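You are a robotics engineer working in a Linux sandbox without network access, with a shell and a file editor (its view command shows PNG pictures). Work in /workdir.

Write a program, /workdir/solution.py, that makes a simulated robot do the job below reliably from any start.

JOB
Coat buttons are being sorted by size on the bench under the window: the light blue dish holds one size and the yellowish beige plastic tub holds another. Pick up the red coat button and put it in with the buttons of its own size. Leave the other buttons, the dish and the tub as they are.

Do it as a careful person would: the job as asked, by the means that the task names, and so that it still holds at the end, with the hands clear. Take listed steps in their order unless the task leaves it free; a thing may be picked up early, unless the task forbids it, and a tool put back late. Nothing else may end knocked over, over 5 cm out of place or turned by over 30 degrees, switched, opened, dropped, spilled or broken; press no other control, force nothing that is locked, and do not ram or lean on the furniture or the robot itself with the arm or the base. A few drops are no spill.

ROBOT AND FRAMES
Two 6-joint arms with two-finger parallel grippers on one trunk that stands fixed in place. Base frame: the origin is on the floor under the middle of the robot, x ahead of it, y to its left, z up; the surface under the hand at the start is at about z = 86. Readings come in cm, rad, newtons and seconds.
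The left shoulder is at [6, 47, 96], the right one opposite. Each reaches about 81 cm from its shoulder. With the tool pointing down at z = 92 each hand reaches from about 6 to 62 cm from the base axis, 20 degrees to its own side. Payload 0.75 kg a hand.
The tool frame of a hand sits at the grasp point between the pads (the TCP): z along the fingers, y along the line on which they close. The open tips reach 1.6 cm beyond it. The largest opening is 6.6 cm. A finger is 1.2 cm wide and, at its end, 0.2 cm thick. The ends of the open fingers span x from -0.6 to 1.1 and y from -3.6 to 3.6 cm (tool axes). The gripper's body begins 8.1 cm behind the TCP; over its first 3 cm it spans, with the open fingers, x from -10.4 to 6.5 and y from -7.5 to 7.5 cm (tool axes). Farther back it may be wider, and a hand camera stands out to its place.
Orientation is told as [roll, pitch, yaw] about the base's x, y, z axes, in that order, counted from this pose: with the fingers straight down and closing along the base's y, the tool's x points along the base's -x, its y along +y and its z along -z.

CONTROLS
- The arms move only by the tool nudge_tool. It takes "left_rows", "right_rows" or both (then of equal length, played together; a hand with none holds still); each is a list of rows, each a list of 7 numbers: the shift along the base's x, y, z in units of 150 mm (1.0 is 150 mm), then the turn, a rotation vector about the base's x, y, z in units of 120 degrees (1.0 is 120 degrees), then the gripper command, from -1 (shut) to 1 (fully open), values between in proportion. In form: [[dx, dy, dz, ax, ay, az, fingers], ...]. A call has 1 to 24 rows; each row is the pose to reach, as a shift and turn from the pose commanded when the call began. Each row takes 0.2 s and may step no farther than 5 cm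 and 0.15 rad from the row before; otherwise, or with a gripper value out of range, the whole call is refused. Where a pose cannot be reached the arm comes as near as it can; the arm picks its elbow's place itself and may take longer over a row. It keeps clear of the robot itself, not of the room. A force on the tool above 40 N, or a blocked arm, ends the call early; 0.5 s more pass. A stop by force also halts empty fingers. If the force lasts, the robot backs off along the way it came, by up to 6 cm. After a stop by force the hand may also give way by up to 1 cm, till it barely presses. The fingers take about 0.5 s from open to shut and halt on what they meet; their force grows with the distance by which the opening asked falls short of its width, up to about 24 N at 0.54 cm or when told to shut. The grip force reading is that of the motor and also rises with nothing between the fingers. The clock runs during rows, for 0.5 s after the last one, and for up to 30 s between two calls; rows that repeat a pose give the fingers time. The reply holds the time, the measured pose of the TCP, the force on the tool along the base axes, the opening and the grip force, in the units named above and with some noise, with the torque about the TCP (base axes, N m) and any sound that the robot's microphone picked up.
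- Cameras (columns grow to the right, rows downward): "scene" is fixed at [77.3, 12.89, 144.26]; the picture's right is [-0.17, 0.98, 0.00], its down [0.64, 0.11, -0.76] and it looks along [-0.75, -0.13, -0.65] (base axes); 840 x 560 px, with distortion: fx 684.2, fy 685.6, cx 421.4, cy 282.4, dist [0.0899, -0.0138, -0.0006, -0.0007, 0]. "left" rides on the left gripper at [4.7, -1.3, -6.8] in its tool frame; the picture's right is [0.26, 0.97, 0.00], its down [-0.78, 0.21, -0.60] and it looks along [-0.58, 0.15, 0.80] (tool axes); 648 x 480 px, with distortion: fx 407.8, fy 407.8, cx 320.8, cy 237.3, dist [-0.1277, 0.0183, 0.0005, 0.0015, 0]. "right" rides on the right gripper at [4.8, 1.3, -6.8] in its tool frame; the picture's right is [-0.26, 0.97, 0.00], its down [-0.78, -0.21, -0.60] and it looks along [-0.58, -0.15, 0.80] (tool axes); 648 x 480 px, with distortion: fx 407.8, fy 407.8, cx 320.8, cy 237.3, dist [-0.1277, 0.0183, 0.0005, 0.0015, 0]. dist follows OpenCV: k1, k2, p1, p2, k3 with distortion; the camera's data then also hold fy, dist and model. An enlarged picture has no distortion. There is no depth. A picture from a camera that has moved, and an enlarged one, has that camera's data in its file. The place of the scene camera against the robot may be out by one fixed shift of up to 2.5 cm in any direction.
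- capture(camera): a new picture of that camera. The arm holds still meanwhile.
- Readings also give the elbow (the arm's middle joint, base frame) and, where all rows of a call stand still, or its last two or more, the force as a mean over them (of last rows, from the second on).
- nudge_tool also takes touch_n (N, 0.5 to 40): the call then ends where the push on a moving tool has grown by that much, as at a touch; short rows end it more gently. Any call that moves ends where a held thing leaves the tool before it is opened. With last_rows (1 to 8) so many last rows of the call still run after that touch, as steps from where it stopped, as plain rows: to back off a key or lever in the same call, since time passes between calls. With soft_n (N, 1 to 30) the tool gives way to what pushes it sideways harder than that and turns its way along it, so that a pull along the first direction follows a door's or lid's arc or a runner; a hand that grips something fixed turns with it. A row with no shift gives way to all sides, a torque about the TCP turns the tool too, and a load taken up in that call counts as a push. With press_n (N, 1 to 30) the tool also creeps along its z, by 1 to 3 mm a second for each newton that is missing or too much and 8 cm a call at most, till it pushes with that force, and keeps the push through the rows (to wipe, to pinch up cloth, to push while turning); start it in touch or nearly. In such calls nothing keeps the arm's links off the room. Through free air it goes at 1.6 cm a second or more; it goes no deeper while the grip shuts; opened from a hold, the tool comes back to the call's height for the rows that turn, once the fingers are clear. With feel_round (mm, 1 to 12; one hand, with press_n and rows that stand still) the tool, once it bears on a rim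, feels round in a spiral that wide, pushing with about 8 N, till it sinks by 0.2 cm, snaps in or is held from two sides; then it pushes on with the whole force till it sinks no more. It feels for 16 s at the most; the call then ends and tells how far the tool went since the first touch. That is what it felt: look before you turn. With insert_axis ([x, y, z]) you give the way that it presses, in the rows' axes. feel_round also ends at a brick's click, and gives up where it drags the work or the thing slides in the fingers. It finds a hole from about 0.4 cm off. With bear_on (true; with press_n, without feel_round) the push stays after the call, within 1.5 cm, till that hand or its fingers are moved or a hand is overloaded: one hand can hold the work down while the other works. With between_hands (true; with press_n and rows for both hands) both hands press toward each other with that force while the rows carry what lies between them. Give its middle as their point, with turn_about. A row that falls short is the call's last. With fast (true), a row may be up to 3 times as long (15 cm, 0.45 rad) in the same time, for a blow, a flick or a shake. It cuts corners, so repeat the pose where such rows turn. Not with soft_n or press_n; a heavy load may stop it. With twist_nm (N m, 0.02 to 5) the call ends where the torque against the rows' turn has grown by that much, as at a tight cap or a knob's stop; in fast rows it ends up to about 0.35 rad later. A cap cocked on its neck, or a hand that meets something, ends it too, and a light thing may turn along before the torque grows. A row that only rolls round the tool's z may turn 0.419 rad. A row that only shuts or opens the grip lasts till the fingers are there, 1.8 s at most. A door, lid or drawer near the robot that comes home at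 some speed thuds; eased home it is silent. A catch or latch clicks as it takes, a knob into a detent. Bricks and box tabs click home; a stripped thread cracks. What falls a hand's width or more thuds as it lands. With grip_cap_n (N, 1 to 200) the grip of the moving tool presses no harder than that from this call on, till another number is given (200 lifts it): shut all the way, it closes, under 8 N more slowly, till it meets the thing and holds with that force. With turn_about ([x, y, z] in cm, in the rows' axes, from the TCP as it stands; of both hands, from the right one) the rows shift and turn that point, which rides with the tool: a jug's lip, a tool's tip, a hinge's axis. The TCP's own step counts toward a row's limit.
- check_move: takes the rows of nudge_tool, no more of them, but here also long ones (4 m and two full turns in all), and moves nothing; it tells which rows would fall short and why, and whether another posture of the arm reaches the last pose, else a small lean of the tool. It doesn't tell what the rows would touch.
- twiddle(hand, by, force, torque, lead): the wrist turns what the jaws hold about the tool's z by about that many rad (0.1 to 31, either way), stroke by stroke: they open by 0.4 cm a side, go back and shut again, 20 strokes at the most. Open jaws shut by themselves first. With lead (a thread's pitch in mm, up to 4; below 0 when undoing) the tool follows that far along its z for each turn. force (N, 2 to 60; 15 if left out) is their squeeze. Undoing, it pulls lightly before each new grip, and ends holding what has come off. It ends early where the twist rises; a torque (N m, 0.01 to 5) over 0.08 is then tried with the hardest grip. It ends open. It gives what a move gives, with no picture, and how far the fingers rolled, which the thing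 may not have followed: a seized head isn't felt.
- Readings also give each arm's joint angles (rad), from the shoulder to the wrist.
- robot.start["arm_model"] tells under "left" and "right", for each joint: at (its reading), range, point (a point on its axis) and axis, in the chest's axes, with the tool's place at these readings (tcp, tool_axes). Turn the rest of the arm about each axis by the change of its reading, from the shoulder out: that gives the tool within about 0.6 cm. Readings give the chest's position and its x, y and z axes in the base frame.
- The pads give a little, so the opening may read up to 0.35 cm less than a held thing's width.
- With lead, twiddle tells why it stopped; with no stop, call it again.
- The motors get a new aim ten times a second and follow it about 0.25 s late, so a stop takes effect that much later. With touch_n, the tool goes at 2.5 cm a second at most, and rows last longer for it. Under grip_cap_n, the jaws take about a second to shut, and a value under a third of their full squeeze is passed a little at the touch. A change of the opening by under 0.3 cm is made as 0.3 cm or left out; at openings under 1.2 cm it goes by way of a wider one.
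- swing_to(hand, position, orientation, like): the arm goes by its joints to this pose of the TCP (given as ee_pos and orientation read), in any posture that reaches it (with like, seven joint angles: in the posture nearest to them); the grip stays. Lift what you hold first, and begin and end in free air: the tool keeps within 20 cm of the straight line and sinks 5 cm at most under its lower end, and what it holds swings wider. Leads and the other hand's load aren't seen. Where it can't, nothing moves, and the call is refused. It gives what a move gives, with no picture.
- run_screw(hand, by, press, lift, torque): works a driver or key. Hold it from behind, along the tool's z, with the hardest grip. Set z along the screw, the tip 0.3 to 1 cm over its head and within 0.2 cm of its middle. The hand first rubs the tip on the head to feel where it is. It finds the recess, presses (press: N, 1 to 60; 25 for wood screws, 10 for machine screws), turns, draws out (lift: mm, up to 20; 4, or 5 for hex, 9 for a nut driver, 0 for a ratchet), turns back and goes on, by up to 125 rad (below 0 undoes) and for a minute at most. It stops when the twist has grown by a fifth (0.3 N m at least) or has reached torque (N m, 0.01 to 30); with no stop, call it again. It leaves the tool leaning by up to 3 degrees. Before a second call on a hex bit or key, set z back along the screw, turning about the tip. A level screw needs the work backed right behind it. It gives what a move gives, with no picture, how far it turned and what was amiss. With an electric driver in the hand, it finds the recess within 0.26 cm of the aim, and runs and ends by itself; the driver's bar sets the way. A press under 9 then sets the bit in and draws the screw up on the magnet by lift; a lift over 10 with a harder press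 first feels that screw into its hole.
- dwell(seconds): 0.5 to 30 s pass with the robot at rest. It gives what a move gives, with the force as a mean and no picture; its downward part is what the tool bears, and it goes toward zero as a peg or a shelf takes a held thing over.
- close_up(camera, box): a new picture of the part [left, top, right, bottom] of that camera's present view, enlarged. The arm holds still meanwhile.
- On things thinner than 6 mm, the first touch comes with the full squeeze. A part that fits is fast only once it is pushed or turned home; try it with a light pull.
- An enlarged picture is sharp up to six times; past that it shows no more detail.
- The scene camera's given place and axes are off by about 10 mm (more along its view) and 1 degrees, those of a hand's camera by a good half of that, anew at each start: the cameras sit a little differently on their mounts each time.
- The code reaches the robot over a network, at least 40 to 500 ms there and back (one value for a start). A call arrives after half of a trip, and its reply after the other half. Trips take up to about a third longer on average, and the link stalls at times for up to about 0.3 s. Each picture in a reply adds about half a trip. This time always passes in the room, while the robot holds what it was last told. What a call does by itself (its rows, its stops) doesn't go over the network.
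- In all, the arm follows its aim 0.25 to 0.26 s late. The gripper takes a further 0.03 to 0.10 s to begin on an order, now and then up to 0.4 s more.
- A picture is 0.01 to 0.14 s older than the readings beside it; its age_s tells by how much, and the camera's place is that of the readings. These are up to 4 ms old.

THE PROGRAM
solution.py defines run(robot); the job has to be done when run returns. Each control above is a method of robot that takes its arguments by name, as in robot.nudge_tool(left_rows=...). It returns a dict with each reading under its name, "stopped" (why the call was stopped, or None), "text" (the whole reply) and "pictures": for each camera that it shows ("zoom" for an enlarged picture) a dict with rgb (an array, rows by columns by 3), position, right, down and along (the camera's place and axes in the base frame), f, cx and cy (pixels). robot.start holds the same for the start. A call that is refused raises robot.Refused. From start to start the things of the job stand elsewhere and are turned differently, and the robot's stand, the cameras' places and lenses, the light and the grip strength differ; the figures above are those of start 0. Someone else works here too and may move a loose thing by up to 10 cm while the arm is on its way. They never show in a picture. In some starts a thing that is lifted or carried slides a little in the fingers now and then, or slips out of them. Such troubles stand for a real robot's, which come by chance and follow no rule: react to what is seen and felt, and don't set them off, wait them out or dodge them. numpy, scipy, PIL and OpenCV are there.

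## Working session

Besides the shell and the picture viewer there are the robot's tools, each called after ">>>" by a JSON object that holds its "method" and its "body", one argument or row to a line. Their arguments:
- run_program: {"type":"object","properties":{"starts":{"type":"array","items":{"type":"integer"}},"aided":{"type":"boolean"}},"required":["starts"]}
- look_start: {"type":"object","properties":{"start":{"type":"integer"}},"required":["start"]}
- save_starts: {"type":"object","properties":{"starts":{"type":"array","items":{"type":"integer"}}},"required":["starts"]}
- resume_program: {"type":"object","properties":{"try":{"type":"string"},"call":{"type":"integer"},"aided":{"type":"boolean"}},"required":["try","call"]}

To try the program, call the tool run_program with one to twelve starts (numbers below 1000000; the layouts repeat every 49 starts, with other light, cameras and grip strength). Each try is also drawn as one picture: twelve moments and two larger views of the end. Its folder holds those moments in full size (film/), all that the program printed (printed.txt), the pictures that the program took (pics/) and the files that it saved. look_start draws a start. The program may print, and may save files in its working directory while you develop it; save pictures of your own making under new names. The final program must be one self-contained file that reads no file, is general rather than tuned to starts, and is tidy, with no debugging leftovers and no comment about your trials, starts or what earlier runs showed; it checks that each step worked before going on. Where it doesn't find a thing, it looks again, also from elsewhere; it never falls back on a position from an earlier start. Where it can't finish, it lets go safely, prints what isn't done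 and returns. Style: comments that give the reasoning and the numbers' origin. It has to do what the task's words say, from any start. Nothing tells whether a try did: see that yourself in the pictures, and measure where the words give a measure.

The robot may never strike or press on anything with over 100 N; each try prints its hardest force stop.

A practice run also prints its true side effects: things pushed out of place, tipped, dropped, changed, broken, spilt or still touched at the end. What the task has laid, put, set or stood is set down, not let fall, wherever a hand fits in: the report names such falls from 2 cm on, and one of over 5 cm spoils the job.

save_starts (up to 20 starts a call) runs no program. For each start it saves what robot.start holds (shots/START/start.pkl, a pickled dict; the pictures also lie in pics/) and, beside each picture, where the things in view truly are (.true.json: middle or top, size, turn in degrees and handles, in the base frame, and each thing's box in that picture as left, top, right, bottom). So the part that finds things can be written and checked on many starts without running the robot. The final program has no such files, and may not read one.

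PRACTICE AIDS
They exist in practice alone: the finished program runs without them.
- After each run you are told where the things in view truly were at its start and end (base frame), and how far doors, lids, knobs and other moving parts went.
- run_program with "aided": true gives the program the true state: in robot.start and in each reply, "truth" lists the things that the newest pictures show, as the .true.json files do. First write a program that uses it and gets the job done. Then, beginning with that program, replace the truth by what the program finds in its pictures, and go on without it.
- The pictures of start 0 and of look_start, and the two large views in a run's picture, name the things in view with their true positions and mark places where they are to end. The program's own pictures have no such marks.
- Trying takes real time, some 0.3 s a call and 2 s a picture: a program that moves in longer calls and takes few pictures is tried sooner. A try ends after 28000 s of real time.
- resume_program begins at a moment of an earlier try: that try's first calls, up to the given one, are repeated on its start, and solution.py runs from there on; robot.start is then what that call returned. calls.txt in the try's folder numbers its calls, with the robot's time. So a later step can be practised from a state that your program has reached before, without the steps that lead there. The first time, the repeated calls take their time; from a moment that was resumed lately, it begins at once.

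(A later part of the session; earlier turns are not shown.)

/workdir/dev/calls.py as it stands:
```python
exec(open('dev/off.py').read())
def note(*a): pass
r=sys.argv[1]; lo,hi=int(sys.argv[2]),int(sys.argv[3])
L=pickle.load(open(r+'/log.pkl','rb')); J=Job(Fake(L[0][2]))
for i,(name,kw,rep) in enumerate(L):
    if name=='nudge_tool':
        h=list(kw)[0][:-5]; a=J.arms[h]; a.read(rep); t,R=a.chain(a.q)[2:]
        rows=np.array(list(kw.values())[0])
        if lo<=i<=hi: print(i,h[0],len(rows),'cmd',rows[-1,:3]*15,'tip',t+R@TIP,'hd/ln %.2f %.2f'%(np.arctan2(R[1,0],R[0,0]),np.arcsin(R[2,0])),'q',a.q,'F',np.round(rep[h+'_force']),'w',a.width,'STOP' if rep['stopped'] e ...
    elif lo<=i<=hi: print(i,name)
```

>>> {"method": "run_program", "body": {
  "starts": [152,153,154,155,156,157,158,159,160,161,162,163]
}}

```text
start 152: the program ran to its end; ended at 108 s after 62 calls; force stops 0; side effects: none; picture: runs/023_start152/film.png
truly, at the start (base frame, cm): coat button middle [24.4, 5.1, 86.2], turned -56.0 degrees; capsule dish top [34.1, -10.0, 86.3], turned 0.0 degrees; camera shutter button middle [35.1, 8.0, 103.6], slid to -0.0 (shut 0.0, open 0.2); camera middle [39.1, 7.0, 94.6], turned -180.0 degrees; camera power switch middle [42.6, 8.0, 103.9], turned to -7.0 degrees (shut -7.0, open 7.0); camera lens cap middle [39.4, 14.4, 99.2], turned to 0.0 degrees (shut 0.0, open 110.0); peg tub middle [34.1, -34.0, 88.5], turned 0.0 degrees; coat button middle [38.1, -34.0, 86.6], turned 0.0 degrees; capsule dish middle [34.1, -10.0, 87.5], turned 0.0 degrees; coat button middle [30.1, -34.0, 86.6], turned 0.0 degrees; coat button middle [38.1, -10.0, 86.6], turned 0.0 degrees; coat button middle [30.1, -10.0, 86.6], turned 0.0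 degrees; shoe dryer lid middle [42.9, -65.0, 102.8], turned to -0.0 degrees (shut 0.0, open 80.0)
truly, at the end (base frame, cm): coat button middle [34.1, -9.9, 86.6], turned -65.0 degrees; capsule dish top [33.9, -9.6, 86.3], turned 0.0 degrees; camera shutter button middle [35.1, 8.0, 103.6], slid to -0.0 (shut 0.0, open 0.2); camera power switch middle [42.6, 8.0, 103.9], turned to -7.0 degrees (shut -7.0, open 7.0); camera middle [39.1, 7.0, 94.6], turned -180.0 degrees; capsule dish middle [33.9, -9.6, 87.5], turned 0.0 degrees; coat button middle [37.9, -9.7, 86.6], turned 0.0 degrees; coat button middle [29.9, -9.7, 86.6], turned 0.0 degrees; camera lens cap middle [39.4, 14.4, 99.2], turned to 0.0 degrees (shut 0.0, open 110.0); peg tub middle [34.1, -34.0, 88.5], turned 0.0 degrees; coat button middle [38.1, -34.0, 86.6], turned 0.0 degrees; coat button middle [30.1, -34.0, 86.6], turned 0.0 degrees
truly, parts that move: camera shutter button slides from 0 (shut) to 2 (open) mm: -0 at the start, -0 to -0 on the way, -0 at the end; camera power switch turns from -7 (shut) to 7 (open) degrees: -7 at the start, -7 to -7 on the way, -7 at the end; camera lens cap turns from 0 (shut) to 110 (open) degrees: 0 at the start, 0 to 0 on the way, 0 at the end; shoe dryer lid turns from 0 (shut) to 80 (open) degrees: -0 at the start, -0 to -0 on the way, -0 at the end
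The red button is 2.9 cm across; 2.9 cm in the dish, 2.2 cm in the tub
The red button lies in the dish.

start 153: the program ran to its end; ended at 117 s after 65 calls; force stops 0; side effects: none; picture: runs/023_start153/film.png
truly, at the start (base frame, cm): coat button middle [35.7, 0.6, 86.2], turned -107.0 degrees; capsule dish top [48.5, -5.0, 86.3], turned 0.0 degrees; camera shutter button middle [49.5, 13.0, 103.6], slid to -0.0 (shut 0.0, open 0.2); coat button middle [44.5, -5.0, 86.6], turned 0.0 degrees; camera middle [53.5, 12.0, 94.6], turned -180.0 degrees; camera lens cap middle [53.8, 19.4, 99.2], turned to 0.0 degrees (shut 0.0, open 110.0); capsule dish middle [48.5, -5.0, 87.5], turned 0.0 degrees; camera power switch middle [57.0, 13.0, 103.9], turned to -7.0 degrees (shut -7.0, open 7.0); coat button middle [44.5, -29.0, 86.6], turned 0.0 degrees; coat button middle [52.5, -5.0, 86.6], turned 0.0 degrees; peg tub middle [48.5, -29.0, 88.5], turned 0.0 degrees; coat button middle [52.5, -29.0, 86.6], turned 0.0 degrees
truly, at the end (base frame, cm): coat button middle [48.4, -5.5, 86.6], turned -119.0 degrees; capsule dish top [48.2, -4.7, 86.3], turned 0.0 degrees; camera shutter button middle [49.5, 13.0, 103.6], slid to -0.0 (shut 0.0, open 0.2); camera power switch middle [57.0, 13.0, 103.9], turned to -7.0 degrees (shut -7.0, open 7.0); capsule dish middle [48.2, -4.7, 87.5], turned 0.0 degrees; coat button middle [44.3, -4.8, 86.6], turned 0.0 degrees; coat button middle [52.3, -4.8, 86.6], turned 0.0 degrees; camera middle [53.5, 12.0, 94.6], turned -180.0 degrees; peg tub middle [48.5, -29.0, 88.5], turned 0.0 degrees; camera lens cap middle [53.8, 19.4, 99.2], turned to 0.0 degrees (shut 0.0, open 110.0); coat button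 middle [44.5, -29.0, 86.6], turned 0.0 degrees; coat button middle [52.5, -29.0, 86.6], turned 0.0 degrees
truly, parts that move: camera shutter button slides from 0 (shut) to 2 (open) mm: -0 at the start, -0 to -0 on the way, -0 at the end; camera lens cap turns from 0 (shut) to 110 (open) degrees: 0 at the start, 0 to 0 on the way, 0 at the end; camera power switch turns from -7 (shut) to 7 (open) degrees: -7 at the start, -7 to -7 on the way, -7 at the end; shoe dryer lid turns from 0 (shut) to 80 (open) degrees: -0 at the start, -0 to -0 on the way, -0 at the end
The red button is 2.9 cm across; 3.0 cm in the dish, 2.1 cm in the tub
The red button lies in the dish.

start 154: the program ran to its end; ended at 92 s after 49 calls; force stops 0; side effects: none; picture: runs/023_start154/film.png
truly, at the start (base frame, cm): coat button middle [43.8, 8.1, 86.2], turned -105.0 degrees; capsule dish top [55.0, -5.5, 86.3], turned 0.0 degrees; camera shutter button middle [56.0, 12.5, 103.6], slid to -0.0 (shut 0.0, open 0.2); camera middle [60.0, 11.5, 94.6], turned -180.0 degrees; camera lens cap middle [60.3, 18.9, 99.2], turned to 0.0 degrees (shut 0.0, open 110.0); coat button middle [51.0, -5.5, 86.6], turned 0.0 degrees; camera power switch middle [63.5, 12.5, 103.9], turned to -7.0 degrees (shut -7.0, open 7.0); capsule dish middle [55.0, -5.5, 87.5], turned 0.0 degrees; coat button middle [59.0, -5.5, 86.6], turned 0.0 degrees; coat button middle [51.0, -29.5, 86.6], turned 0.0 degrees; peg tub middle [55.0, -29.5, 88.5], turned 0.0 degrees; shoe dryer air dial middle [36.0, -46.5, 89.7], turned to 0.0 degrees (shut 0.0, open 90.0); coat button middle [59.0, -29.5, 86.6], turned 0.0 degrees
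truly, at the end (base frame, cm): coat button middle [55.1, -5.7, 86.6], turned -129.0 degrees; capsule dish top [54.8, -5.2, 86.3], turned 0.0 degrees; camera shutter button middle [56.0, 12.5, 103.6], slid to -0.0 (shut 0.0, open 0.2); coat button middle [50.9, -5.3, 86.6], turned 0.0 degrees; capsule dish middle [54.8, -5.2, 87.5], turned 0.0 degrees; camera power switch middle [63.5, 12.5, 103.9], turned to -7.0 degrees (shut -7.0, open 7.0); coat button middle [58.9, -5.3, 86.6], turned 0.0 degrees; camera middle [60.0, 11.5, 94.6], turned -180.0 degrees; peg tub middle [55.0, -29.5, 88.5], turned 0.0 degrees; coat button middle [51.0, -29.5, 86.6], turned 0.0 degrees; coat button middle [59.0, -29.5, 86.6], turned 0.0 degrees; camera lens cap middle [60.3, 18.9, 99.2], turned to 0.0 degrees (shut 0.0, open 110.0)
truly, parts that move: camera shutter button slides from 0 (shut) to 2 (open) mm: -0 at the start, -0 to -0 on the way, -0 at the end; camera lens cap turns from 0 (shut) to 110 (open) degrees: 0 at the start, 0 to 0 on the way, 0 at the end; camera power switch turns from -7 (shut) to 7 (open) degrees: -7 at the start, -7 to -7 on the way, -7 at the end; shoe dryer air dial turns from 0 (shut) to 90 (open) degrees: 0 at the start, 0 to 0 on the way, 0 at the end; shoe dryer lid turns from 0 (shut) to 80 (open) degrees: -0 at the start, -0 to -0 on the way, -0 at the end
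The red button is 2.9 cm across; 3.0 cm in the dish, 2.1 cm in the tub
The red button lies in the dish.

start 155: the program ran to its end; ended at 101 s after 53 calls; force stops 0; side effects: none; picture: runs/023_start155/film.png
truly, at the start (base frame, cm): coat button middle [39.5, 1.7, 86.2], turned 69.0 degrees; capsule dish top [53.7, -5.0, 86.3], turned 0.0 degrees; camera shutter button middle [54.7, 13.0, 103.6], slid to -0.0 (shut 0.0, open 0.2); camera middle [58.7, 12.0, 94.6], turned 180.0 degrees; coat button middle [49.7, -5.0, 86.6], turned 0.0 degrees; camera lens cap middle [59.0, 19.4, 99.2], turned to 0.0 degrees (shut 0.0, open 110.0); camera power switch middle [62.2, 13.0, 103.9], turned to -7.0 degrees (shut -7.0, open 7.0); capsule dish middle [53.7, -5.0, 87.5], turned 0.0 degrees; coat button middle [49.7, -29.0, 86.6], turned 0.0 degrees; peg tub middle [53.7, -29.0, 88.5], turned 0.0 degrees; coat button middle [57.7, -5.0, 86.6], turned 0.0 degrees; coat button middle [57.7, -29.0, 86.6], turned 0.0 degrees
truly, at the end (base frame, cm): coat button middle [53.9, -5.1, 86.6], turned 52.0 degrees; capsule dish top [53.5, -4.7, 86.3], turned 0.0 degrees; camera shutter button middle [54.7, 13.0, 103.6], slid to -0.0 (shut 0.0, open 0.2); capsule dish middle [53.5, -4.7, 87.5], turned 0.0 degrees; coat button middle [49.5, -4.8, 86.6], turned 0.0 degrees; camera power switch middle [62.2, 13.0, 103.9], turned to -7.0 degrees (shut -7.0, open 7.0); coat button middle [57.5, -4.8, 86.6], turned 0.0 degrees; camera middle [58.7, 12.0, 94.6], turned 180.0 degrees; peg tub middle [53.7, -29.0, 88.5], turned 0.0 degrees; camera lens cap middle [59.0, 19.4, 99.2], turned to 0.0 degrees (shut 0.0, open 110.0)
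truly, parts that move: camera shutter button slides from 0 (shut) to 2 (open) mm: -0 at the start, -0 to -0 on the way, -0 at the end; camera lens cap turns from 0 (shut) to 110 (open) degrees: 0 at the start, 0 to 0 on the way, 0 at the end; camera power switch turns from -7 (shut) to 7 (open) degrees: -7 at the start, -7 to -7 on the way, -7 at the end; shoe dryer lid turns from 0 (shut) to 80 (open) degrees: -0 at the start, -0 to -0 on the way, -0 at the end
The red button is 2.9 cm across; 2.9 cm in the dish, 2.1 cm in the tub
The red button lies in the dish.

start 156: the program ran to its end; ended at 110 s after 61 calls; force stops 0; side effects: none; picture: runs/023_start156/film.png
truly, at the start (base frame, cm): coat button middle [38.4, 11.0, 86.2], turned 168.0 degrees; capsule dish top [50.0, 6.1, 86.3], turned 0.0 degrees; camera shutter button middle [51.0, 24.1, 103.6], slid to -0.0 (shut 0.0, open 0.2); camera middle [55.0, 23.1, 94.6], turned -180.0 degrees; coat button middle [46.0, 6.1, 86.6], turned 0.0 degrees; camera power switch middle [58.5, 24.1, 103.9], turned to -7.0 degrees (shut -7.0, open 7.0); camera lens cap middle [55.3, 30.5, 99.2], turned to 0.0 degrees (shut 0.0, open 110.0); coat button middle [46.0, -17.9, 86.6], turned 0.0 degrees; capsule dish middle [50.0, 6.1, 87.5], turned 0.0 degrees; peg tub middle [50.0, -17.9, 88.5], turned 0.0 degrees; coat button middle [54.0, 6.1, 86.6], turned 0.0 degrees; coat button middle [54.0, -17.9, 86.6], turned 0.0 degrees
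truly, at the end (base frame, cm): coat button middle [49.5, 4.7, 86.6], turned 169.0 degrees; capsule dish top [50.0, 6.1, 86.3], turned 0.0 degrees; camera shutter button middle [51.0, 24.1, 103.6], slid to -0.0 (shut 0.0, open 0.2); camera power switch middle [58.5, 24.1, 103.9], turned to -7.0 degrees (shut -7.0, open 7.0); camera middle [55.0, 23.1, 94.6], turned -180.0 degrees; coat button middle [46.0, 6.1, 86.6], turned 0.0 degrees; capsule dish middle [50.0, 6.1, 87.5], turned 0.0 degrees; camera lens cap middle [55.3, 30.5, 99.2], turned to 0.0 degrees (shut 0.0, open 110.0); coat button middle [54.0, 6.1, 86.6], turned 0.0 degrees; peg tub middle [50.0, -17.9, 88.5], turned 0.0 degrees; coat button middle [46.0, -17.9, 86.6], turned 0.0 degrees; coat button middle [54.0, -17.9, 86.6], turned 0.0 degrees
truly, parts that move: camera shutter button slides from 0 (shut) to 2 (open) mm: -0 at the start, -0 to -0 on the way, -0 at the end; camera power switch turns from -7 (shut) to 7 (open) degrees: -7 at the start, -7 to -7 on the way, -7 at the end; camera lens cap turns from 0 (shut) to 110 (open) degrees: 0 at the start, 0 to 0 on the way, 0 at the end
The red button is 2.9 cm across; 2.9 cm in the dish, 2.1 cm in the tub
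The red button lies in the dish.

start 157: the program ran to its end; ended at 96 s after 59 calls; force stops 0; side effects: none; picture: runs/023_start157/film.png
truly, at the start (base frame, cm): coat button middle [43.5, 2.3, 86.2], turned -26.0 degrees; capsule dish top [61.6, -5.0, 86.3], turned 0.0 degrees; coat button middle [57.6, -5.0, 86.6], turned 0.0 degrees; camera shutter button middle [62.6, 13.0, 103.6], slid to -0.0 (shut 0.0, open 0.2); coat button middle [57.6, -29.0, 86.6], turned 0.0 degrees; capsule dish middle [61.6, -5.0, 87.5], turned 0.0 degrees; peg tub middle [61.6, -29.0, 88.5], turned 0.0 degrees; camera middle [66.6, 12.0, 94.6], turned -180.0 degrees; camera lens cap middle [66.9, 19.4, 99.2], turned to 0.0 degrees (shut 0.0, open 110.0); coat button middle [65.6, -5.0, 86.6], turned 0.0 degrees; coat button middle [65.6, -29.0, 86.6], turned 0.0 degrees; camera power switch middle [70.1, 13.0, 103.9], turned to -7.0 degrees (shut -7.0, open 7.0)
truly, at the end (base frame, cm): coat button middle [61.4, -4.3, 86.6], turned -43.0 degrees; capsule dish top [61.5, -5.0, 86.3], turned 0.0 degrees; coat button middle [57.5, -5.0, 86.6], turned 0.0 degrees; capsule dish middle [61.5, -5.0, 87.5], turned 0.0 degrees; camera shutter button middle [62.6, 13.0, 103.6], slid to -0.0 (shut 0.0, open 0.2); coat button middle [65.5, -5.0, 86.6], turned 0.0 degrees; camera power switch middle [70.1, 13.0, 103.9], turned to -7.0 degrees (shut -7.0, open 7.0); peg tub middle [61.6, -29.0, 88.5], turned 0.0 degrees; camera middle [66.6, 12.0, 94.6], turned -180.0 degrees; camera lens cap middle [66.9, 19.4, 99.2], turned to 0.0 degrees (shut 0.0, open 110.0)
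truly, parts that move: camera shutter button slides from 0 (shut) to 2 (open) mm: -0 at the start, -0 to -0 on the way, -0 at the end; camera lens cap turns from 0 (shut) to 110 (open) degrees: 0 at the start, 0 to 0 on the way, 0 at the end; camera power switch turns from -7 (shut) to 7 (open) degrees: -7 at the start, -7 to -7 on the way, -7 at the end; shoe dryer lid turns from 0 (shut) to 80 (open) degrees: -0 at the start, -0 to -0 on the way, -0 at the end; shoe dryer air dial turns from 0 (shut) to 90 (open) degrees: 0 at the start, 0 to 0 on the way, 0 at the end
The red button is 2.9 cm across; 2.9 cm in the dish, 2.1 cm in the tub
The red button lies in the dish.

start 158: the program ran to its end; ended at 135 s after 73 calls; force stops 2, the hardest at 41 N; side effects: none; picture: runs/023_start158/film.png
truly, at the start (base frame, cm): coat button middle [56.9, 6.0, 86.2], turned 88.0 degrees; capsule dish top [68.1, -10.0, 86.3], turned 0.0 degrees; photo booth turntable dial middle [30.6, 64.0, 89.1], turned to 0.0 degrees (shut 0.0, open 90.0); photo booth light switch middle [31.2, 56.5, 89.1], turned to -7.0 degrees (shut -7.0, open 7.0); photo booth middle [53.4, 50.1, 107.6], turned -90.0 degrees; photo booth turntable middle [55.2, 50.1, 89.9], turned to -0.1 degrees (shut 0.0, open 360.0); coat button middle [64.1, -10.0, 86.6], turned 0.0 degrees; coat button middle [64.1, -34.0, 86.6], turned 0.0 degrees; capsule dish middle [68.1, -10.0, 87.5], turned 0.0 degrees
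truly, at the end (base frame, cm): coat button middle [56.9, 6.0, 86.2], turned 88.0 degrees; capsule dish top [68.1, -10.0, 86.3], turned 0.0 degrees; camera shutter button middle [69.1, 8.0, 103.6], slid to -0.0 (shut 0.0, open 0.2); camera middle [73.1, 7.0, 94.6], turned -180.0 degrees; camera power switch middle [76.6, 8.0, 103.9], turned to -7.0 degrees (shut -7.0, open 7.0); camera lens cap middle [73.4, 14.4, 99.2], turned to 0.0 degrees (shut 0.0, open 110.0); coat button middle [64.1, -10.0, 86.6], turned 0.0 degrees; capsule dish middle [68.1, -10.0, 87.5], turned 0.0 degrees; coat button middle [72.1, -10.0, 86.6], turned 0.0 degrees; photo booth plug middle [83.9, 24.0, 98.0], turned -90.0 degrees
truly, parts that move: photo booth turntable dial turns from 0 (shut) to 90 (open) degrees: 0 at the start, 0 to 0 on the way, 0 at the end; photo booth light switch turns from -7 (shut) to 7 (open) degrees: -7 at the start, -7 to -7 on the way, -7 at the end; photo booth turntable turns from 0 (shut) to 360 (open) degrees: -0.1 at the start, -0.1 to 0.3 on the way, 0.2 at the end; camera shutter button slides from 0 (shut) to 2 (open) mm: -0 at the start, -0 to -0 on the way, -0 at the end; camera power switch turns from -7 (shut) to 7 (open) degrees: -7 at the start, -7 to -7 on the way, -7 at the end; camera lens cap turns from 0 (shut) to 110 (open) degrees: 0 at the start, 0 to 0 on the way, 0 at the end; shoe dryer lid turns from 0 (shut) to 80 (open) degrees: -0 at the start, -0 to -0 on the way, -0 at the end
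Trying again: the left arm was stopped in row 15 (left hand): the arm was blocked (hand on something outside); the commanded pose is now the measured one.
Trying again: the left arm was stopped in row 5 (left hand): the arm was blocked (hand on something outside); the commanded pose is now the measured one.
The red button is 2.9 cm across; 3.0 cm in the dish, 2.1 cm in the tub
Trying again: the left arm was stopped in row 4 (left hand): the force on the tool passed its limit at 40 N (the readings are from after the stop); the commanded pose is now the measured one.
Trying again: the hand did not get where it was sent.
Trying again: the hand did not get where it was sent.
Not done: the red button is not with its own size, as the dish is nowhere to be seen.

start 159: the program ran to its end; ended at 109 s after 71 calls; force stops 0; side effects: none; picture: runs/023_start159/film.png
truly, at the start (base frame, cm): coat button middle [27.3, 18.8, 86.2], turned 21.0 degrees; capsule dish top [45.0, 3.4, 86.3], turned 0.0 degrees; camera shutter button middle [46.0, 21.4, 103.6], slid to -0.0 (shut 0.0, open 0.2); camera middle [50.0, 20.4, 94.6], turned -180.0 degrees; camera lens cap middle [50.3, 27.8, 99.2], turned to 0.0 degrees (shut 0.0, open 110.0); coat button middle [41.0, 3.4, 86.6], turned 0.0 degrees; camera power switch middle [53.5, 21.4, 103.9], turned to -7.0 degrees (shut -7.0, open 7.0); capsule dish middle [45.0, 3.4, 87.5], turned 0.0 degrees; coat button middle [41.0, -20.6, 86.6], turned 0.0 degrees; peg tub middle [45.0, -20.6, 88.5], turned 0.0 degrees; coat button middle [49.0, 3.4, 86.6], turned 0.0 degrees; coat button middle [49.0, -20.6, 86.6], turned 0.0 degrees; photo booth turntable middle [50.0, 50.0, 89.9], turned to -0.0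 degrees (shut 0.0, open 360.0); photo booth middle [48.3, 50.0, 107.6], turned -90.0 degrees
truly, at the end (base frame, cm): coat button middle [45.0, 3.0, 86.6], turned -4.0 degrees; capsule dish top [44.8, 3.6, 86.3], turned 0.0 degrees; camera shutter button middle [46.0, 21.4, 103.6], slid to -0.0 (shut 0.0, open 0.2); capsule dish middle [44.8, 3.6, 87.5], turned 0.0 degrees; coat button middle [40.8, 3.5, 86.6], turned 0.0 degrees; camera power switch middle [53.5, 21.4, 103.9], turned to -7.0 degrees (shut -7.0, open 7.0); coat button middle [48.8, 3.5, 86.6], turned 0.0 degrees; camera middle [50.0, 20.4, 94.6], turned -180.0 degrees; peg tub middle [45.0, -20.6, 88.5], turned 0.0 degrees; coat button middle [41.0, -20.6, 86.6], turned 0.0 degrees; coat button middle [49.0, -20.6, 86.6], turned 0.0 degrees; camera lens cap middle [50.3, 27.8, 99.2], turned to 0.0 degrees (shut 0.0, open 110.0)
truly, parts that move: camera shutter button slides from 0 (shut) to 2 (open) mm: -0 at the start, -0 to -0 on the way, -0 at the end; camera lens cap turns from 0 (shut) to 110 (open) degrees: 0 at the start, 0 to 0 on the way, 0 at the end; camera power switch turns from -7 (shut) to 7 (open) degrees: -7 at the start, -7 to -7 on the way, -7 at the end; photo booth turntable turns from 0 (shut) to 360 (open) degrees: -0 at the start, -0 to -0 on the way, -0 at the end; shoe dryer lid turns from 0 (shut) to 80 (open) degrees: -0 at the start, -0 to -0 on the way, -0 at the end; shoe dryer air dial turns from 0 (shut) to 90 (open) degrees: 0 at the start, 0 to 0 on the way, 0 at the end
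The red button is 3.0 cm across; 3.0 cm in the dish, 2.1 cm in the tub
The red button lies in the dish.

start 160: the program ran to its end; ended at 118 s after 59 calls; force stops 0; side effects: none; picture: runs/023_start160/film.png
truly, at the start (base frame, cm): coat button middle [46.4, 1.9, 86.2], turned 34.0 degrees; capsule dish top [63.0, -5.0, 86.3], turned 0.0 degrees; camera shutter button middle [64.0, 13.0, 103.6], slid to -0.0 (shut 0.0, open 0.2); camera middle [68.0, 12.0, 94.6], turned 180.0 degrees; camera lens cap middle [68.3, 19.4, 99.2], turned to 0.0 degrees (shut 0.0, open 110.0); coat button middle [59.0, -5.0, 86.6], turned 0.0 degrees; camera power switch middle [71.5, 13.0, 103.9], turned to -7.0 degrees (shut -7.0, open 7.0); coat button middle [59.0, -29.0, 86.6], turned 0.0 degrees; capsule dish middle [63.0, -5.0, 87.5], turned 0.0 degrees; shoe dryer air dial middle [36.0, -51.5, 89.7], turned to 0.0 degrees (shut 0.0, open 90.0); peg tub middle [63.0, -29.0, 88.5], turned 0.0 degrees
truly, at the end (base frame, cm): coat button middle [63.0, -5.1, 86.6], turned 23.0 degrees; capsule dish top [63.0, -5.0, 86.3], turned 0.0 degrees; coat button middle [59.0, -4.9, 86.6], turned 0.0 degrees; capsule dish middle [63.0, -5.0, 87.5], turned 0.0 degrees; camera shutter button middle [64.0, 13.0, 103.6], slid to -0.0 (shut 0.0, open 0.2); coat button middle [67.0, -4.9, 86.6], turned 0.0 degrees; peg tub middle [63.0, -29.0, 88.5], turned 0.0 degrees; camera power switch middle [71.5, 13.0, 103.9], turned to -7.0 degrees (shut -7.0, open 7.0); camera middle [68.0, 12.0, 94.6], turned 180.0 degrees; camera lens cap middle [68.3, 19.4, 99.2], turned to 0.0 degrees (shut 0.0, open 110.0)
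truly, parts that move: camera shutter button slides from 0 (shut) to 2 (open) mm: -0 at the start, -0 to -0 on the way, -0 at the end; camera lens cap turns from 0 (shut) to 110 (open) degrees: 0 at the start, 0 to 0 on the way, 0 at the end; camera power switch turns from -7 (shut) to 7 (open) degrees: -7 at the start, -7 to -7 on the way, -7 at the end; shoe dryer air dial turns from 0 (shut) to 90 (open) degrees: 0 at the start, 0 to 0 on the way, 0 at the end; shoe dryer lid turns from 0 (shut) to 80 (open) degrees: -0 at the start, -0 to -0 on the way, -0 at the end
The red button is 2.9 cm across; 2.9 cm in the dish, 2.1 cm in the tub
The red button lies in the dish.

start 161: the program ran to its end; ended at 99 s after 61 calls; force stops 0; side effects: none; picture: runs/023_start161/film.png
truly, at the start (base frame, cm): coat button middle [32.0, 2.9, 86.2], turned 55.0 degrees; capsule dish top [50.0, -12.7, 86.3], turned 0.0 degrees; camera shutter button middle [51.0, 5.3, 103.6], slid to -0.0 (shut 0.0, open 0.2); camera lens cap middle [55.3, 11.7, 99.2], turned to 0.0 degrees (shut 0.0, open 110.0); camera middle [55.0, 4.3, 94.6], turned -180.0 degrees; coat button middle [46.0, -12.7, 86.6], turned 0.0 degrees; camera power switch middle [58.5, 5.3, 103.9], turned to -7.0 degrees (shut -7.0, open 7.0); capsule dish middle [50.0, -12.7, 87.5], turned 0.0 degrees; coat button middle [54.0, -12.7, 86.6], turned 0.0 degrees; coat button middle [46.0, -36.7, 86.6], turned 0.0 degrees; peg tub middle [50.0, -36.7, 88.5], turned 0.0 degrees; coat button middle [54.0, -36.7, 86.6], turned 0.0 degrees; shoe dryer air dial middle [31.0, -51.5, 89.7], turned to 0.0 degrees (shut 0.0, open 90.0)
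truly, at the end (base frame, cm): coat button middle [50.1, -13.7, 86.6], turned 39.0 degrees; capsule dish top [50.2, -13.1, 86.3], turned 0.0 degrees; camera shutter button middle [51.0, 5.3, 103.6], slid to -0.0 (shut 0.0, open 0.2); camera power switch middle [58.5, 5.3, 103.9], turned to -7.0 degrees (shut -7.0, open 7.0); capsule dish middle [50.2, -13.1, 87.5], turned 0.0 degrees; camera middle [55.0, 4.3, 94.6], turned -180.0 degrees; coat button middle [54.2, -13.0, 86.6], turned 0.0 degrees; coat button middle [46.1, -13.0, 86.6], turned 0.0 degrees; camera lens cap middle [55.3, 11.7, 99.2], turned to 0.0 degrees (shut 0.0, open 110.0); peg tub middle [50.0, -36.7, 88.5], turned 0.0 degrees; coat button middle [54.0, -36.7, 86.6], turned 0.0 degrees; coat button middle [46.0, -36.7, 86.6], turned 0.0 degrees; shoe dryer lid middle [47.9, -60.0, 102.8], turned to -0.0 degrees (shut 0.0, open 80.0)
truly, parts that move: camera shutter button slides from 0 (shut) to 2 (open) mm: -0 at the start, -0 to -0 on the way, -0 at the end; camera lens cap turns from 0 (shut) to 110 (open) degrees: 0 at the start, 0 to 0 on the way, 0 at the end; camera power switch turns from -7 (shut) to 7 (open) degrees: -7 at the start, -7 to -7 on the way, -7 at the end; shoe dryer air dial turns from 0 (shut) to 90 (open) degrees: 0 at the start, 0 to 0 on the way, 0 at the end; shoe dryer lid turns from 0 (shut) to 80 (open) degrees: -0 at the start, -0 to -0 on the way, -0 at the end
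The red button is 2.9 cm across; 3.0 cm in the dish, 2.2 cm in the tub
The red button lies in the dish.

start 162: the program ran to its end; ended at 169 s after 118 calls; force stops 0; side effects: none; picture: runs/023_start162/film.png
truly, at the start (base frame, cm): coat button middle [56.5, 7.6, 86.2], turned 5.0 degrees; capsule dish top [66.3, -5.0, 86.3], turned 0.0 degrees; photo booth turntable dial middle [35.5, 69.0, 89.1], turned to 0.0 degrees (shut 0.0, open 90.0); photo booth light switch middle [36.1, 61.5, 89.1], turned to -7.0 degrees (shut -7.0, open 7.0); photo booth middle [58.3, 55.0, 107.6], turned -90.0 degrees; photo booth turntable middle [60.0, 55.0, 89.9], turned to 0.0 degrees (shut 0.0, open 360.0); coat button middle [62.3, -5.0, 86.6], turned 0.0 degrees; capsule dish middle [66.3, -5.0, 87.5], turned 0.0 degrees; camera shutter button middle [67.3, 13.0, 103.6], slid to -0.0 (shut 0.0, open 0.2)
truly, at the end (base frame, cm): coat button middle [56.5, 7.6, 86.2], turned 5.0 degrees; capsule dish top [66.3, -5.0, 86.3], turned 0.0 degrees; camera shutter button middle [67.3, 13.0, 103.6], slid to -0.0 (shut 0.0, open 0.2); camera lens cap middle [71.6, 19.4, 99.2], turned to 0.0 degrees (shut 0.0, open 110.0); camera middle [71.3, 12.0, 94.6], turned -180.0 degrees; camera power switch middle [74.8, 13.0, 103.9], turned to -7.0 degrees (shut -7.0, open 7.0); photo booth plug middle [88.9, 29.0, 98.0], turned -90.0 degrees; coat button middle [62.3, -5.0, 86.6], turned 0.0 degrees; photo booth middle [57.4, 51.4, 107.6], turned -83.0 degrees; capsule dish middle [66.3, -5.0, 87.5], turned 0.0 degrees; coat button middle [70.3, -5.0, 86.6], turned 0.0 degrees; photo booth turntable middle [59.1, 51.7, 89.9], turned to -0.0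 degrees (shut 0.0, open 360.0); photo booth cord middle [86.0, 32.5, 88.3]
truly, parts that move: photo booth turntable dial turns from 0 (shut) to 90 (open) degrees: 0 at the start, 0 to 0 on the way, 0 at the end; photo booth light switch turns from -7 (shut) to 7 (open) degrees: -7 at the start, -7 to -7 on the way, -7 at the end; photo booth turntable turns from 0 (shut) to 360 (open) degrees: 0 at the start, 0 to 0 on the way, -0 at the end; camera shutter button slides from 0 (shut) to 2 (open) mm: -0 at the start, -0 to -0 on the way, -0 at the end; camera power switch turns from -7 (shut) to 7 (open) degrees: -7 at the start, -7 to -7 on the way, -7 at the end; camera lens cap turns from 0 (shut) to 110 (open) degrees: 0 at the start, 0 to 0 on the way, 0 at the end; shoe dryer lid turns from 0 (shut) to 80 (open) degrees: -0 at the start, -0 to -0 on the way, -0 at the end
Trying again: the hand did not get where it was sent.
The red button is 3.0 cm across; 2.8 cm in the dish, 2.0 cm in the tub
Trying again: neither hand can take the red button to the dish.
Trying again: the hand did not get where it was sent.
Trying again: the hand did not get where it was sent.
Trying again: the hand did not get where it was sent.
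Trying again: the hand did not get where it was sent.
Trying again: the hand did not get where it was sent.
Trying again: the hand did not get where it was sent.
Trying again: neither hand can take the red button to the dish.
Trying again: the hand did not get where it was sent.
Not done: the red button is not with its own size, as too many attempts failed.

start 163: the program ran to its end; ended at 121 s after 72 calls; force stops 0; side effects: none; picture: runs/023_start163/film.png
truly, at the start (base frame, cm): coat button middle [46.7, -1.2, 86.2], turned 137.0 degrees; capsule dish top [66.6, -10.0, 86.3], turned 0.0 degrees; coat button middle [62.6, -10.0, 86.6], turned 0.0 degrees; camera shutter button middle [67.6, 8.0, 103.6], slid to -0.0 (shut 0.0, open 0.2); coat button middle [62.6, -34.0, 86.6], turned 0.0 degrees; capsule dish middle [66.6, -10.0, 87.5], turned 0.0 degrees; peg tub middle [66.6, -34.0, 88.5], turned 0.0 degrees; camera middle [71.6, 7.0, 94.6], turned -180.0 degrees
truly, at the end (base frame, cm): coat button middle [65.9, -10.7, 86.6], turned 123.0 degrees; capsule dish top [66.5, -10.1, 86.3], turned 0.0 degrees; coat button middle [62.5, -10.1, 86.6], turned 0.0 degrees; camera shutter button middle [67.6, 8.0, 103.6], slid to -0.0 (shut 0.0, open 0.2); capsule dish middle [66.5, -10.1, 87.5], turned 0.0 degrees; coat button middle [70.5, -10.1, 86.6], turned 0.0 degrees; camera power switch middle [75.1, 8.0, 103.9], turned to -7.0 degrees (shut -7.0, open 7.0); camera middle [71.6, 7.0, 94.6], turned -180.0 degrees; peg tub middle [66.6, -34.0, 88.5], turned 0.0 degrees; coat button middle [70.6, -34.0, 86.6], turned 0.0 degrees; camera lens cap middle [71.9, 14.4, 99.2], turned to 0.0 degrees (shut 0.0, open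 110.0)
truly, parts that move: camera shutter button slides from 0 (shut) to 2 (open) mm: -0 at the start, -0 to -0 on the way, -0 at the end; camera power switch turns from -7 (shut) to 7 (open) degrees: -7 at the start, -7 to -7 on the way, -7 at the end; camera lens cap turns from 0 (shut) to 110 (open) degrees: 0 at the start, 0 to 0 on the way, 0 at the end; shoe dryer lid turns from 0 (shut) to 80 (open) degrees: -0 at the start, -0 to -0 on the way, -0 at the end
The red button is 2.9 cm across; 2.9 cm in the dish, 2.1 cm in the tub
The red button lies in the dish.
```

View /workdir/runs/023_start158/film.png

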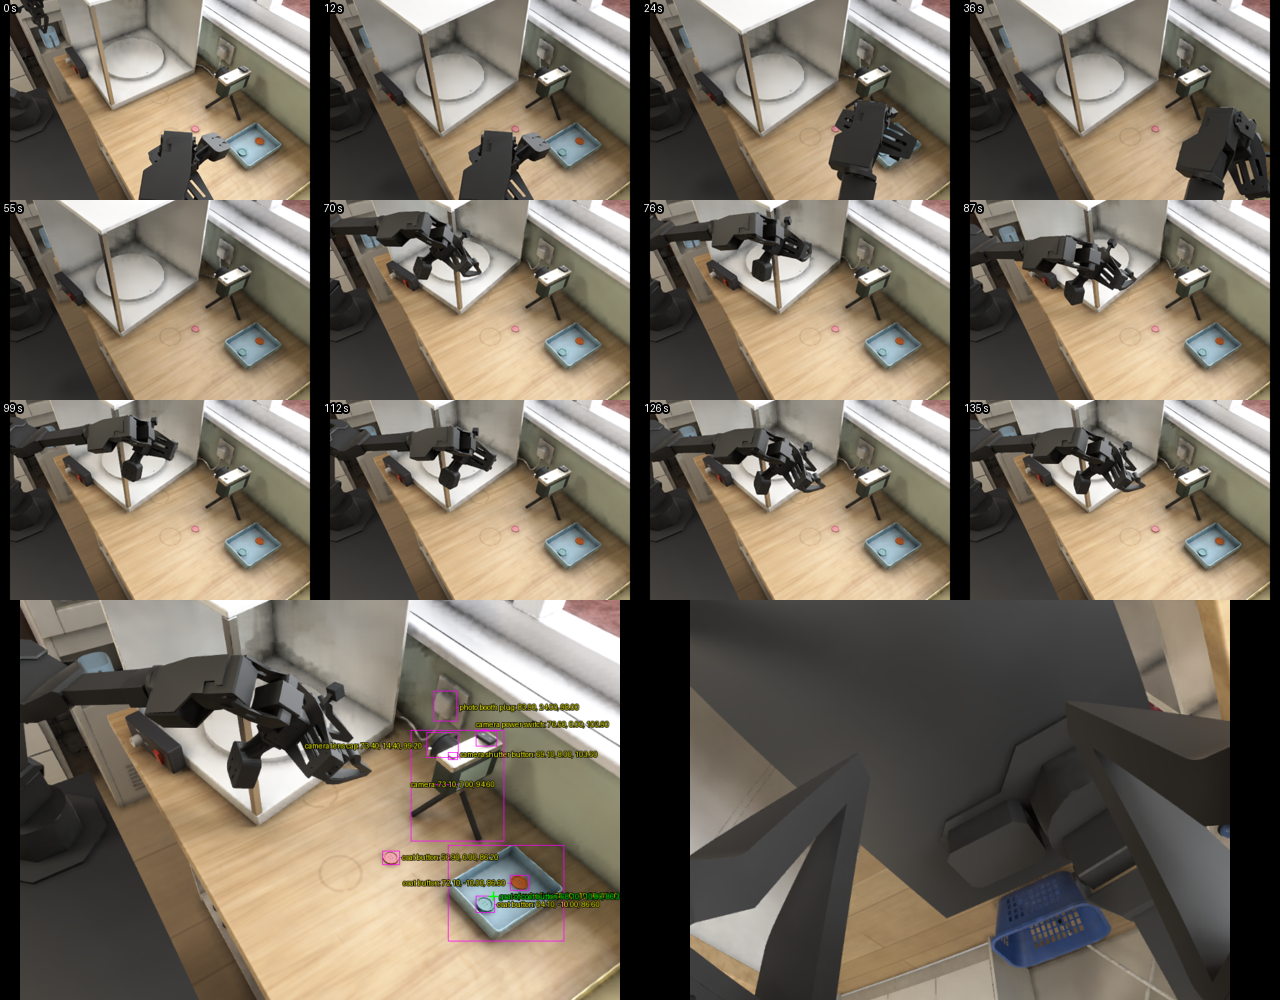

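```bash
cd /workdir; python3 dev/calls.py runs/023_start158 0 45 | cut -c1-170; grep -v -E 'anew|fits' runs/023_start158/out.txt | head -70 | cut -c1-200
```

```text
0 start
1 l 20 cmd [ -3.61 -46.72   3.51] tip [ 39.51  35.32 108.78] hd/ln 2.33 0.00 q [-0.34 -0.24  1.66  0.01  1.72  0.47] F [ 0. -4. -0.] w 6.6 STOP
2 l 19 cmd [-39.24 -20.78   1.41] tip [ 37.41  33.75 111.37] hd/ln 2.32 0.02 q [-0.4  -0.25  1.59  0.01  1.82  0.43] F [-4. -4.  4.] w 6.6 STOP
3 l 18 cmd [-37.18 -19.2   -1.19] tip [ -8.58  11.55 108.63] hd/ln 0.98 0.02 q [-1.96 -0.12  1.52 -0.    1.76  0.2 ] F [ 6. 10. -8.] w 6.6 
4 l 4 cmd [ 5.04  3.58 -0.12] tip [ -2.99  14.41 109.15] hd/ln 0.98 0.03 q [-1.84 -0.27  1.69 -0.    1.76  0.32] F [ -4. -12.   7.] w 6.6 
5 l 3 cmd [ 0.    0.01 -0.18] tip [ -2.99  14.42 109.14] hd/ln 0.98 0.03 q [-1.84 -0.27  1.69 -0.    1.75  0.33] F [-4. -9.  8.] w 6.6 
6 r 20 cmd [0. 0. 0.] tip [ 30.49 -17.21 106.11] hd/ln -1.05 -0.01 q [ 0.87  0.12  1.37  0.02  1.7  -1.22] F [-11. -13. -11.] w 6.6 
7 r 20 cmd [15.48  2.17  3.53] tip [ 46.33 -15.02 109.51] hd/ln 0.42 0.37 q [ 0.72  0.33  1.   -0.12  1.47 -2.85] F [-16. -13. -11.] w 6.6 
8 r 2 cmd [ 2.53 -0.16  0.8 ] tip [ 49.14 -15.06 110.33] hd/ln 0.40 0.44 q [ 0.69  0.36  0.94 -0.15  1.42 -2.85] F [-18. -13. -12.] w 6.6 
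9 r 3 cmd [-0.   -0.12  0.65] tip [ 49.69 -14.8  109.54] hd/ln 0.40 0.47 q [ 0.69  0.35  0.99 -0.15  1.35 -2.85] F [19. 16. 12.] w 6.6 
10 r 3 cmd [-0.52 -0.34  1.44] tip [ 49.32 -15.01 110.94] hd/ln 0.39 0.49 q [ 0.69  0.32  1.   -0.14  1.35 -2.85] F [11.  8.  2.] w 6.6 
11 capture
12 r 4 cmd [ 7.1   1.71 -1.73] tip [ 56.43 -14.18 110.52] hd/ln 0.20 0.75 q [ 0.69  0.41  0.97 -0.37  1.1  -2.59] F [-17. -15. -11.] w 6.6 
13 r 3 cmd [0.01 0.37 0.26] tip [ 56.49 -13.71 110.86] hd/ln 0.18 0.76 q [ 0.7   0.42  0.95 -0.39  1.1  -2.57] F [-17. -16. -11.] w 6.6 
14 capture
15 r 9 cmd [ -2.91 -15.29   2.  ] tip [ 53.66 -28.7  111.64] hd/ln -0.70 0.59 q [ 0.59  0.39  0.91 -0.56  1.61 -1.96] F [ 7.  4. -2.] w 6.6 
16 r 3 cmd [-0.38 -0.45 -0.37] tip [ 53.24 -29.19 111.48] hd/ln -0.71 0.59 q [ 0.58  0.38  0.93 -0.56  1.62 -1.95] F [11.  8.  3.] w 6.6 
17 capture
18 r 3 cmd [ 2.39  0.81 -0.37] tip [ 55.87 -28.39 111.1 ] hd/ln -0.56 0.69 q [ 0.58  0.35  1.03 -0.6   1.42 -2.02] F [21. 15. 10.] w 6.6 
19 capture
20 r 11 cmd [-4.61 26.48 -0.79] tip [ 51.12  -2.06 111.29] hd/ln 0.31 0.73 q [ 0.89  0.65  0.55 -0.33  1.29 -2.61] F [-18. -23. -13.] w 6.6 
21 capture
22 r 20 cmd [-45.   -13.41  -0.66] tip [  4.94 -15.05 110.9 ] hd/ln 1.07 0.12 q [ 1.64 -0.18  1.55 -0.07  1.67 -2.57] F [-1. 13.  7.] w 6.6 
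23 r 4 cmd [-3.62 -6.32 -1.86] tip [  1.12 -21.64 109.17] hd/ln 1.20 0.02 q [ 1.77 -0.33  1.75 -0.01  1.71 -2.57] F [-2. 12.  7.] w 6.6 
24 r 3 cmd [0.14 0.29 0.71] tip [  1.32 -21.99 109.84] hd/ln 1.22 -0.00 q [ 1.75 -0.32  1.72 -0.    1.75 -2.6 ] F [  1. -11. -12.] w 6.6 
25 l 20 cmd [-2.61 -0.56 -0.4 ] tip [ -5.99  14.54 108.74] hd/ln -1.08 -0.02 q [-1.92 -0.24  1.67  0.    1.74  2.3 ] F [-1. -2.  2.] w 6.6 
26 l 20 cmd [46.69 -5.04  3.49] tip [ 46.16   9.39 109.21] hd/ln -0.22 0.58 q [-0.92  0.18  1.19  0.45  1.38  2.42] F [-18.   5.  -6.] w 6.48 
27 l 6 cmd [11.19  8.95  0.1 ] tip [ 50.32  11.72 109.43] hd/ln -0.14 0.64 q [-0.84  0.2   1.17  0.48  1.33  2.4 ] F [ 6. -6.  7.] w 6.6 STOP
28 l 6 cmd [2.17 1.79 0.79] tip [ 51.82  13.87 109.77] hd/ln 0.32 0.76 q [-0.88  0.32  1.01  0.71  1.52  2.  ] F [-10.  14. -12.] w 6.54 
29 l 3 cmd [0.54 0.28 1.08] tip [ 52.34  14.13 110.94] hd/ln 0.37 0.77 q [-0.87  0.35  0.93  0.72  1.55  2.01] F [-8.  7. -7.] w 6.57 
30 capture
31 l 3 cmd [2.96 2.64 2.09] tip [ 53.84  14.13 111.61] hd/ln 0.33 0.82 q [-0.85  0.33  0.96  0.73  1.47  2.04] F [-13. -27.  10.] w 6.57 
32 l 3 cmd [ 2.03  1.95 -1.12] tip [ 53.8   13.92 111.76] hd/ln 0.33 0.83 q [-0.85  0.32  0.98  0.74  1.45  2.03] F [ 2. -4.  3.] w 6.6 STOP
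33 capture
34 l 3 cmd [ 0.35  1.89 -0.87] tip [ 53.6   15.34 111.52] hd/ln 0.34 0.85 q [-0.86  0.34  0.98  0.79  1.51  2.01] F [-4. -1.  2.] w 6.51 
35 l 3 cmd [0.33 0.76 0.01] tip [ 53.6   15.71 111.28] hd/ln 0.37 0.84 q [-0.85  0.35  0.95  0.79  1.54  2.  ] F [-16.   6.  -9.] w 6.51 
36 capture
37 l 6 cmd [ -5.16 -11.22   0.15] tip [ 48.29   5.44 110.9 ] hd/ln 0.06 0.84 q [-1.03  0.42  0.84  0.76  1.51  2.12] F [-10.  16.  -9.] w 6.6 
38 l 3 cmd [-0.02 -0.89  0.37] tip [ 48.27   4.48 111.25] hd/ln 0.04 0.84 q [-1.03  0.45  0.79  0.75  1.5   2.15] F [-12.  20. -14.] w 6.6 
39 capture
40 l 6 cmd [ 7.25 10.25 -2.96] tip [ 55.95  15.68 108.42] hd/ln 0.33 0.78 q [-0.81  0.47  0.81  0.74  1.57  2.08] F [0. 0. 4.] w 6.6 
41 l 3 cmd [-1.28 -0.26 -3.48] tip [ 54.58  15.88 104.85] hd/ln 0.24 0.73 q [-0.83  0.51  0.85  0.75  1.63  2.09] F [ 2. -0.  4.] w 6.6 
42 l 3 cmd [-0.24  0.11  0.08] tip [ 54.31  15.91 104.63] hd/ln 0.21 0.72 q [-0.83  0.52  0.85  0.76  1.65  2.1 ] F [-1.  2.  0.] w 6.6 
43 l 4 cmd [-0.84  3.09  2.3 ] tip [ 53.71  17.6  105.07] hd/ln 0.18 0.72 q [-0.82  0.44  0.98  0.78  1.62  2.09] F [ 17. -25.   7.] w 6.6 
44 l 3 cmd [0.27 0.45 4.7 ] tip [ 54.49  17.64 110.11] hd/ln 0.37 0.80 q [-0.81  0.35  0.97  0.77  1.55  2.02] F [  9. -13.   2.] w 6.6 
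45 capture
STOP [-0.34 -0.24  1.66  0.01  1.72  0.47] stopped in row 15 (left hand): the arm was blocked (hand on something outside); the commanded pose is now the measured one
PRINT Trying again: the left arm was stopped in row 15 (left hand): the arm was blocked (hand on something outside); the commanded pose is now the measured one.
STOP [-0.4  -0.25  1.59  0.01  1.82  0.43] stopped in row 5 (left hand): the arm was blocked (hand on something outside); the commanded pose is now the measured one
PRINT Trying again: the left arm was stopped in row 5 (left hand): the arm was blocked (hand on something outside); the commanded pose is now the measured one.
   call 11
look ['fingers', 'red'] [ 49.41 -14.95 111.12   0.39   0.5 ] [57.22  8.57] [2.9]
   call 14
look ['dish', 'fingers'] [ 57.26 -13.73 110.46   0.24   0.79] [58.32  6.75] [2.78]
   call 17
look ['dish', 'fingers', 'tub'] [ 54.11 -29.39 111.3   -0.66   0.63] [58.14  6.63] [2.76]
   call 19
look ['dish', 'fingers', 'tub'] [ 56.76 -28.57 110.95  -0.5    0.73] [58.25  6.49] [2.76]
   call 21
look ['dish', 'fingers', 'red'] [ 51.84  -2.31 111.05   0.37   0.75] [57.78  6.14] [2.75]
PRINT The red button is 2.9 cm across; 3.0 cm in the dish, 2.1 cm in the tub
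   option left [57.78  6.14 86.   -0.17  0.49] 5.84
   total 100.83
   option left [57.78  6.14 86.   -0.87  0.38] 48.84
   total 170.63
STOP [-0.84  0.2   1.17  0.48  1.33  2.4 ] stopped in row 4 (left hand): the force on the tool passed its limit at 40 N (the readings are from after the stop); the commanded pose is now the measured o
PRINT Trying again: the left arm was stopped in row 4 (left hand): the force on the tool passed its limit at 40 N (the readings are from after the stop); the commanded pose is now the measured one.
   call 30
look ['red'] [ 50.5   12.3  110.47   0.35   0.69] [58.66  5.51] [2.73]
STOP [-0.85  0.32  0.98  0.74  1.45  2.03] stopped in row 3 (left hand): the force on the tool passed its limit at 41 N (the readings are from after the stop); the commanded pose is now the measured o
   call 33
look ['red'] [ 51.92  12.2  111.33   0.32   0.75] [58.84  5.34] [2.73]
   call 36
look ['red'] [ 51.96  14.02 110.8    0.37   0.77] [58.87  5.31] [2.73]
   call 39
look ['dish', 'red'] [ 45.92   3.5  112.7    0.04   0.81] [59.37  5.04] [2.82]
PRINT Trying again: the hand did not get where it was sent.
   call 45
look ['red'] [ 52.9   16.05 111.28   0.37   0.77] [59.52  4.84] [2.82]
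PRINT Trying again: the hand did not get where it was sent.
   call 52
look ['red'] [ 52.85  16.08 111.66   0.37   0.77] [59.63  4.74] [2.82]
   call 54
look ['red'] [ 53.56  13.07 110.31   0.39   0.77] [59.5   4.84] [2.83]
   call 58
look ['red'] [ 52.95  13.35 111.17   0.35   0.77] [59.49  4.83] [2.83]
   call 61
look ['red'] [ 49.48   1.45 110.75  -0.28   0.76] [61.89  3.5 ] [2.83]
   call 62
look ['red'] [ 49.49   1.44 110.75  -0.28   0.76] [61.9  3.5] [2.83]
   call 63
look ['red'] [ 49.49   1.45 110.76  -0.28   0.76] [61.9   3.49] [2.83]
   call 64
look ['red'] [ 49.5    1.44 110.76  -0.28   0.76] [61.91  3.48] [2.83]
   call 65
look ['red'] [ 49.5    1.45 110.77  -0.28   0.76] [61.91  3.47] [2.83]
   call 66
look ['red'] [ 49.51   1.44 110.76  -0.28   0.76] [61.92  3.46] [2.83]
   call 67
look ['red'] [ 49.51   1.44 110.76  -0.28   0.76] [61.92  3.45] [2.83]
   call 68
look ['red'] [ 49.52   1.44 110.77  -0.28   0.76] [61.92  3.45] [2.83]
   call 69
look ['red'] [ 49.53   1.44 110.77  -0.28   0.76] [61.92  3.44] [2.83]
   call 70
look ['red'] [ 49.53   1.43 110.77  -0.28   0.76] [61.92  3.44] [2.83]
   call 71
look ['red'] [ 49.53   1.43 110.77  -0.28   0.76] [61.92  3.43] [2.83]
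   call 72
look ['red'] [ 49.54   1.43 110.78  -0.28   0.76] [61.92  3.43] [2.83]
   call 73
look ['red'] [ 49.54   1.43 110.79  -0.28   0.76] [61.93  3.43] [2.83]
PRINT Not done: the red button is not with its own size, as the dish is nowhere to be seen.
```

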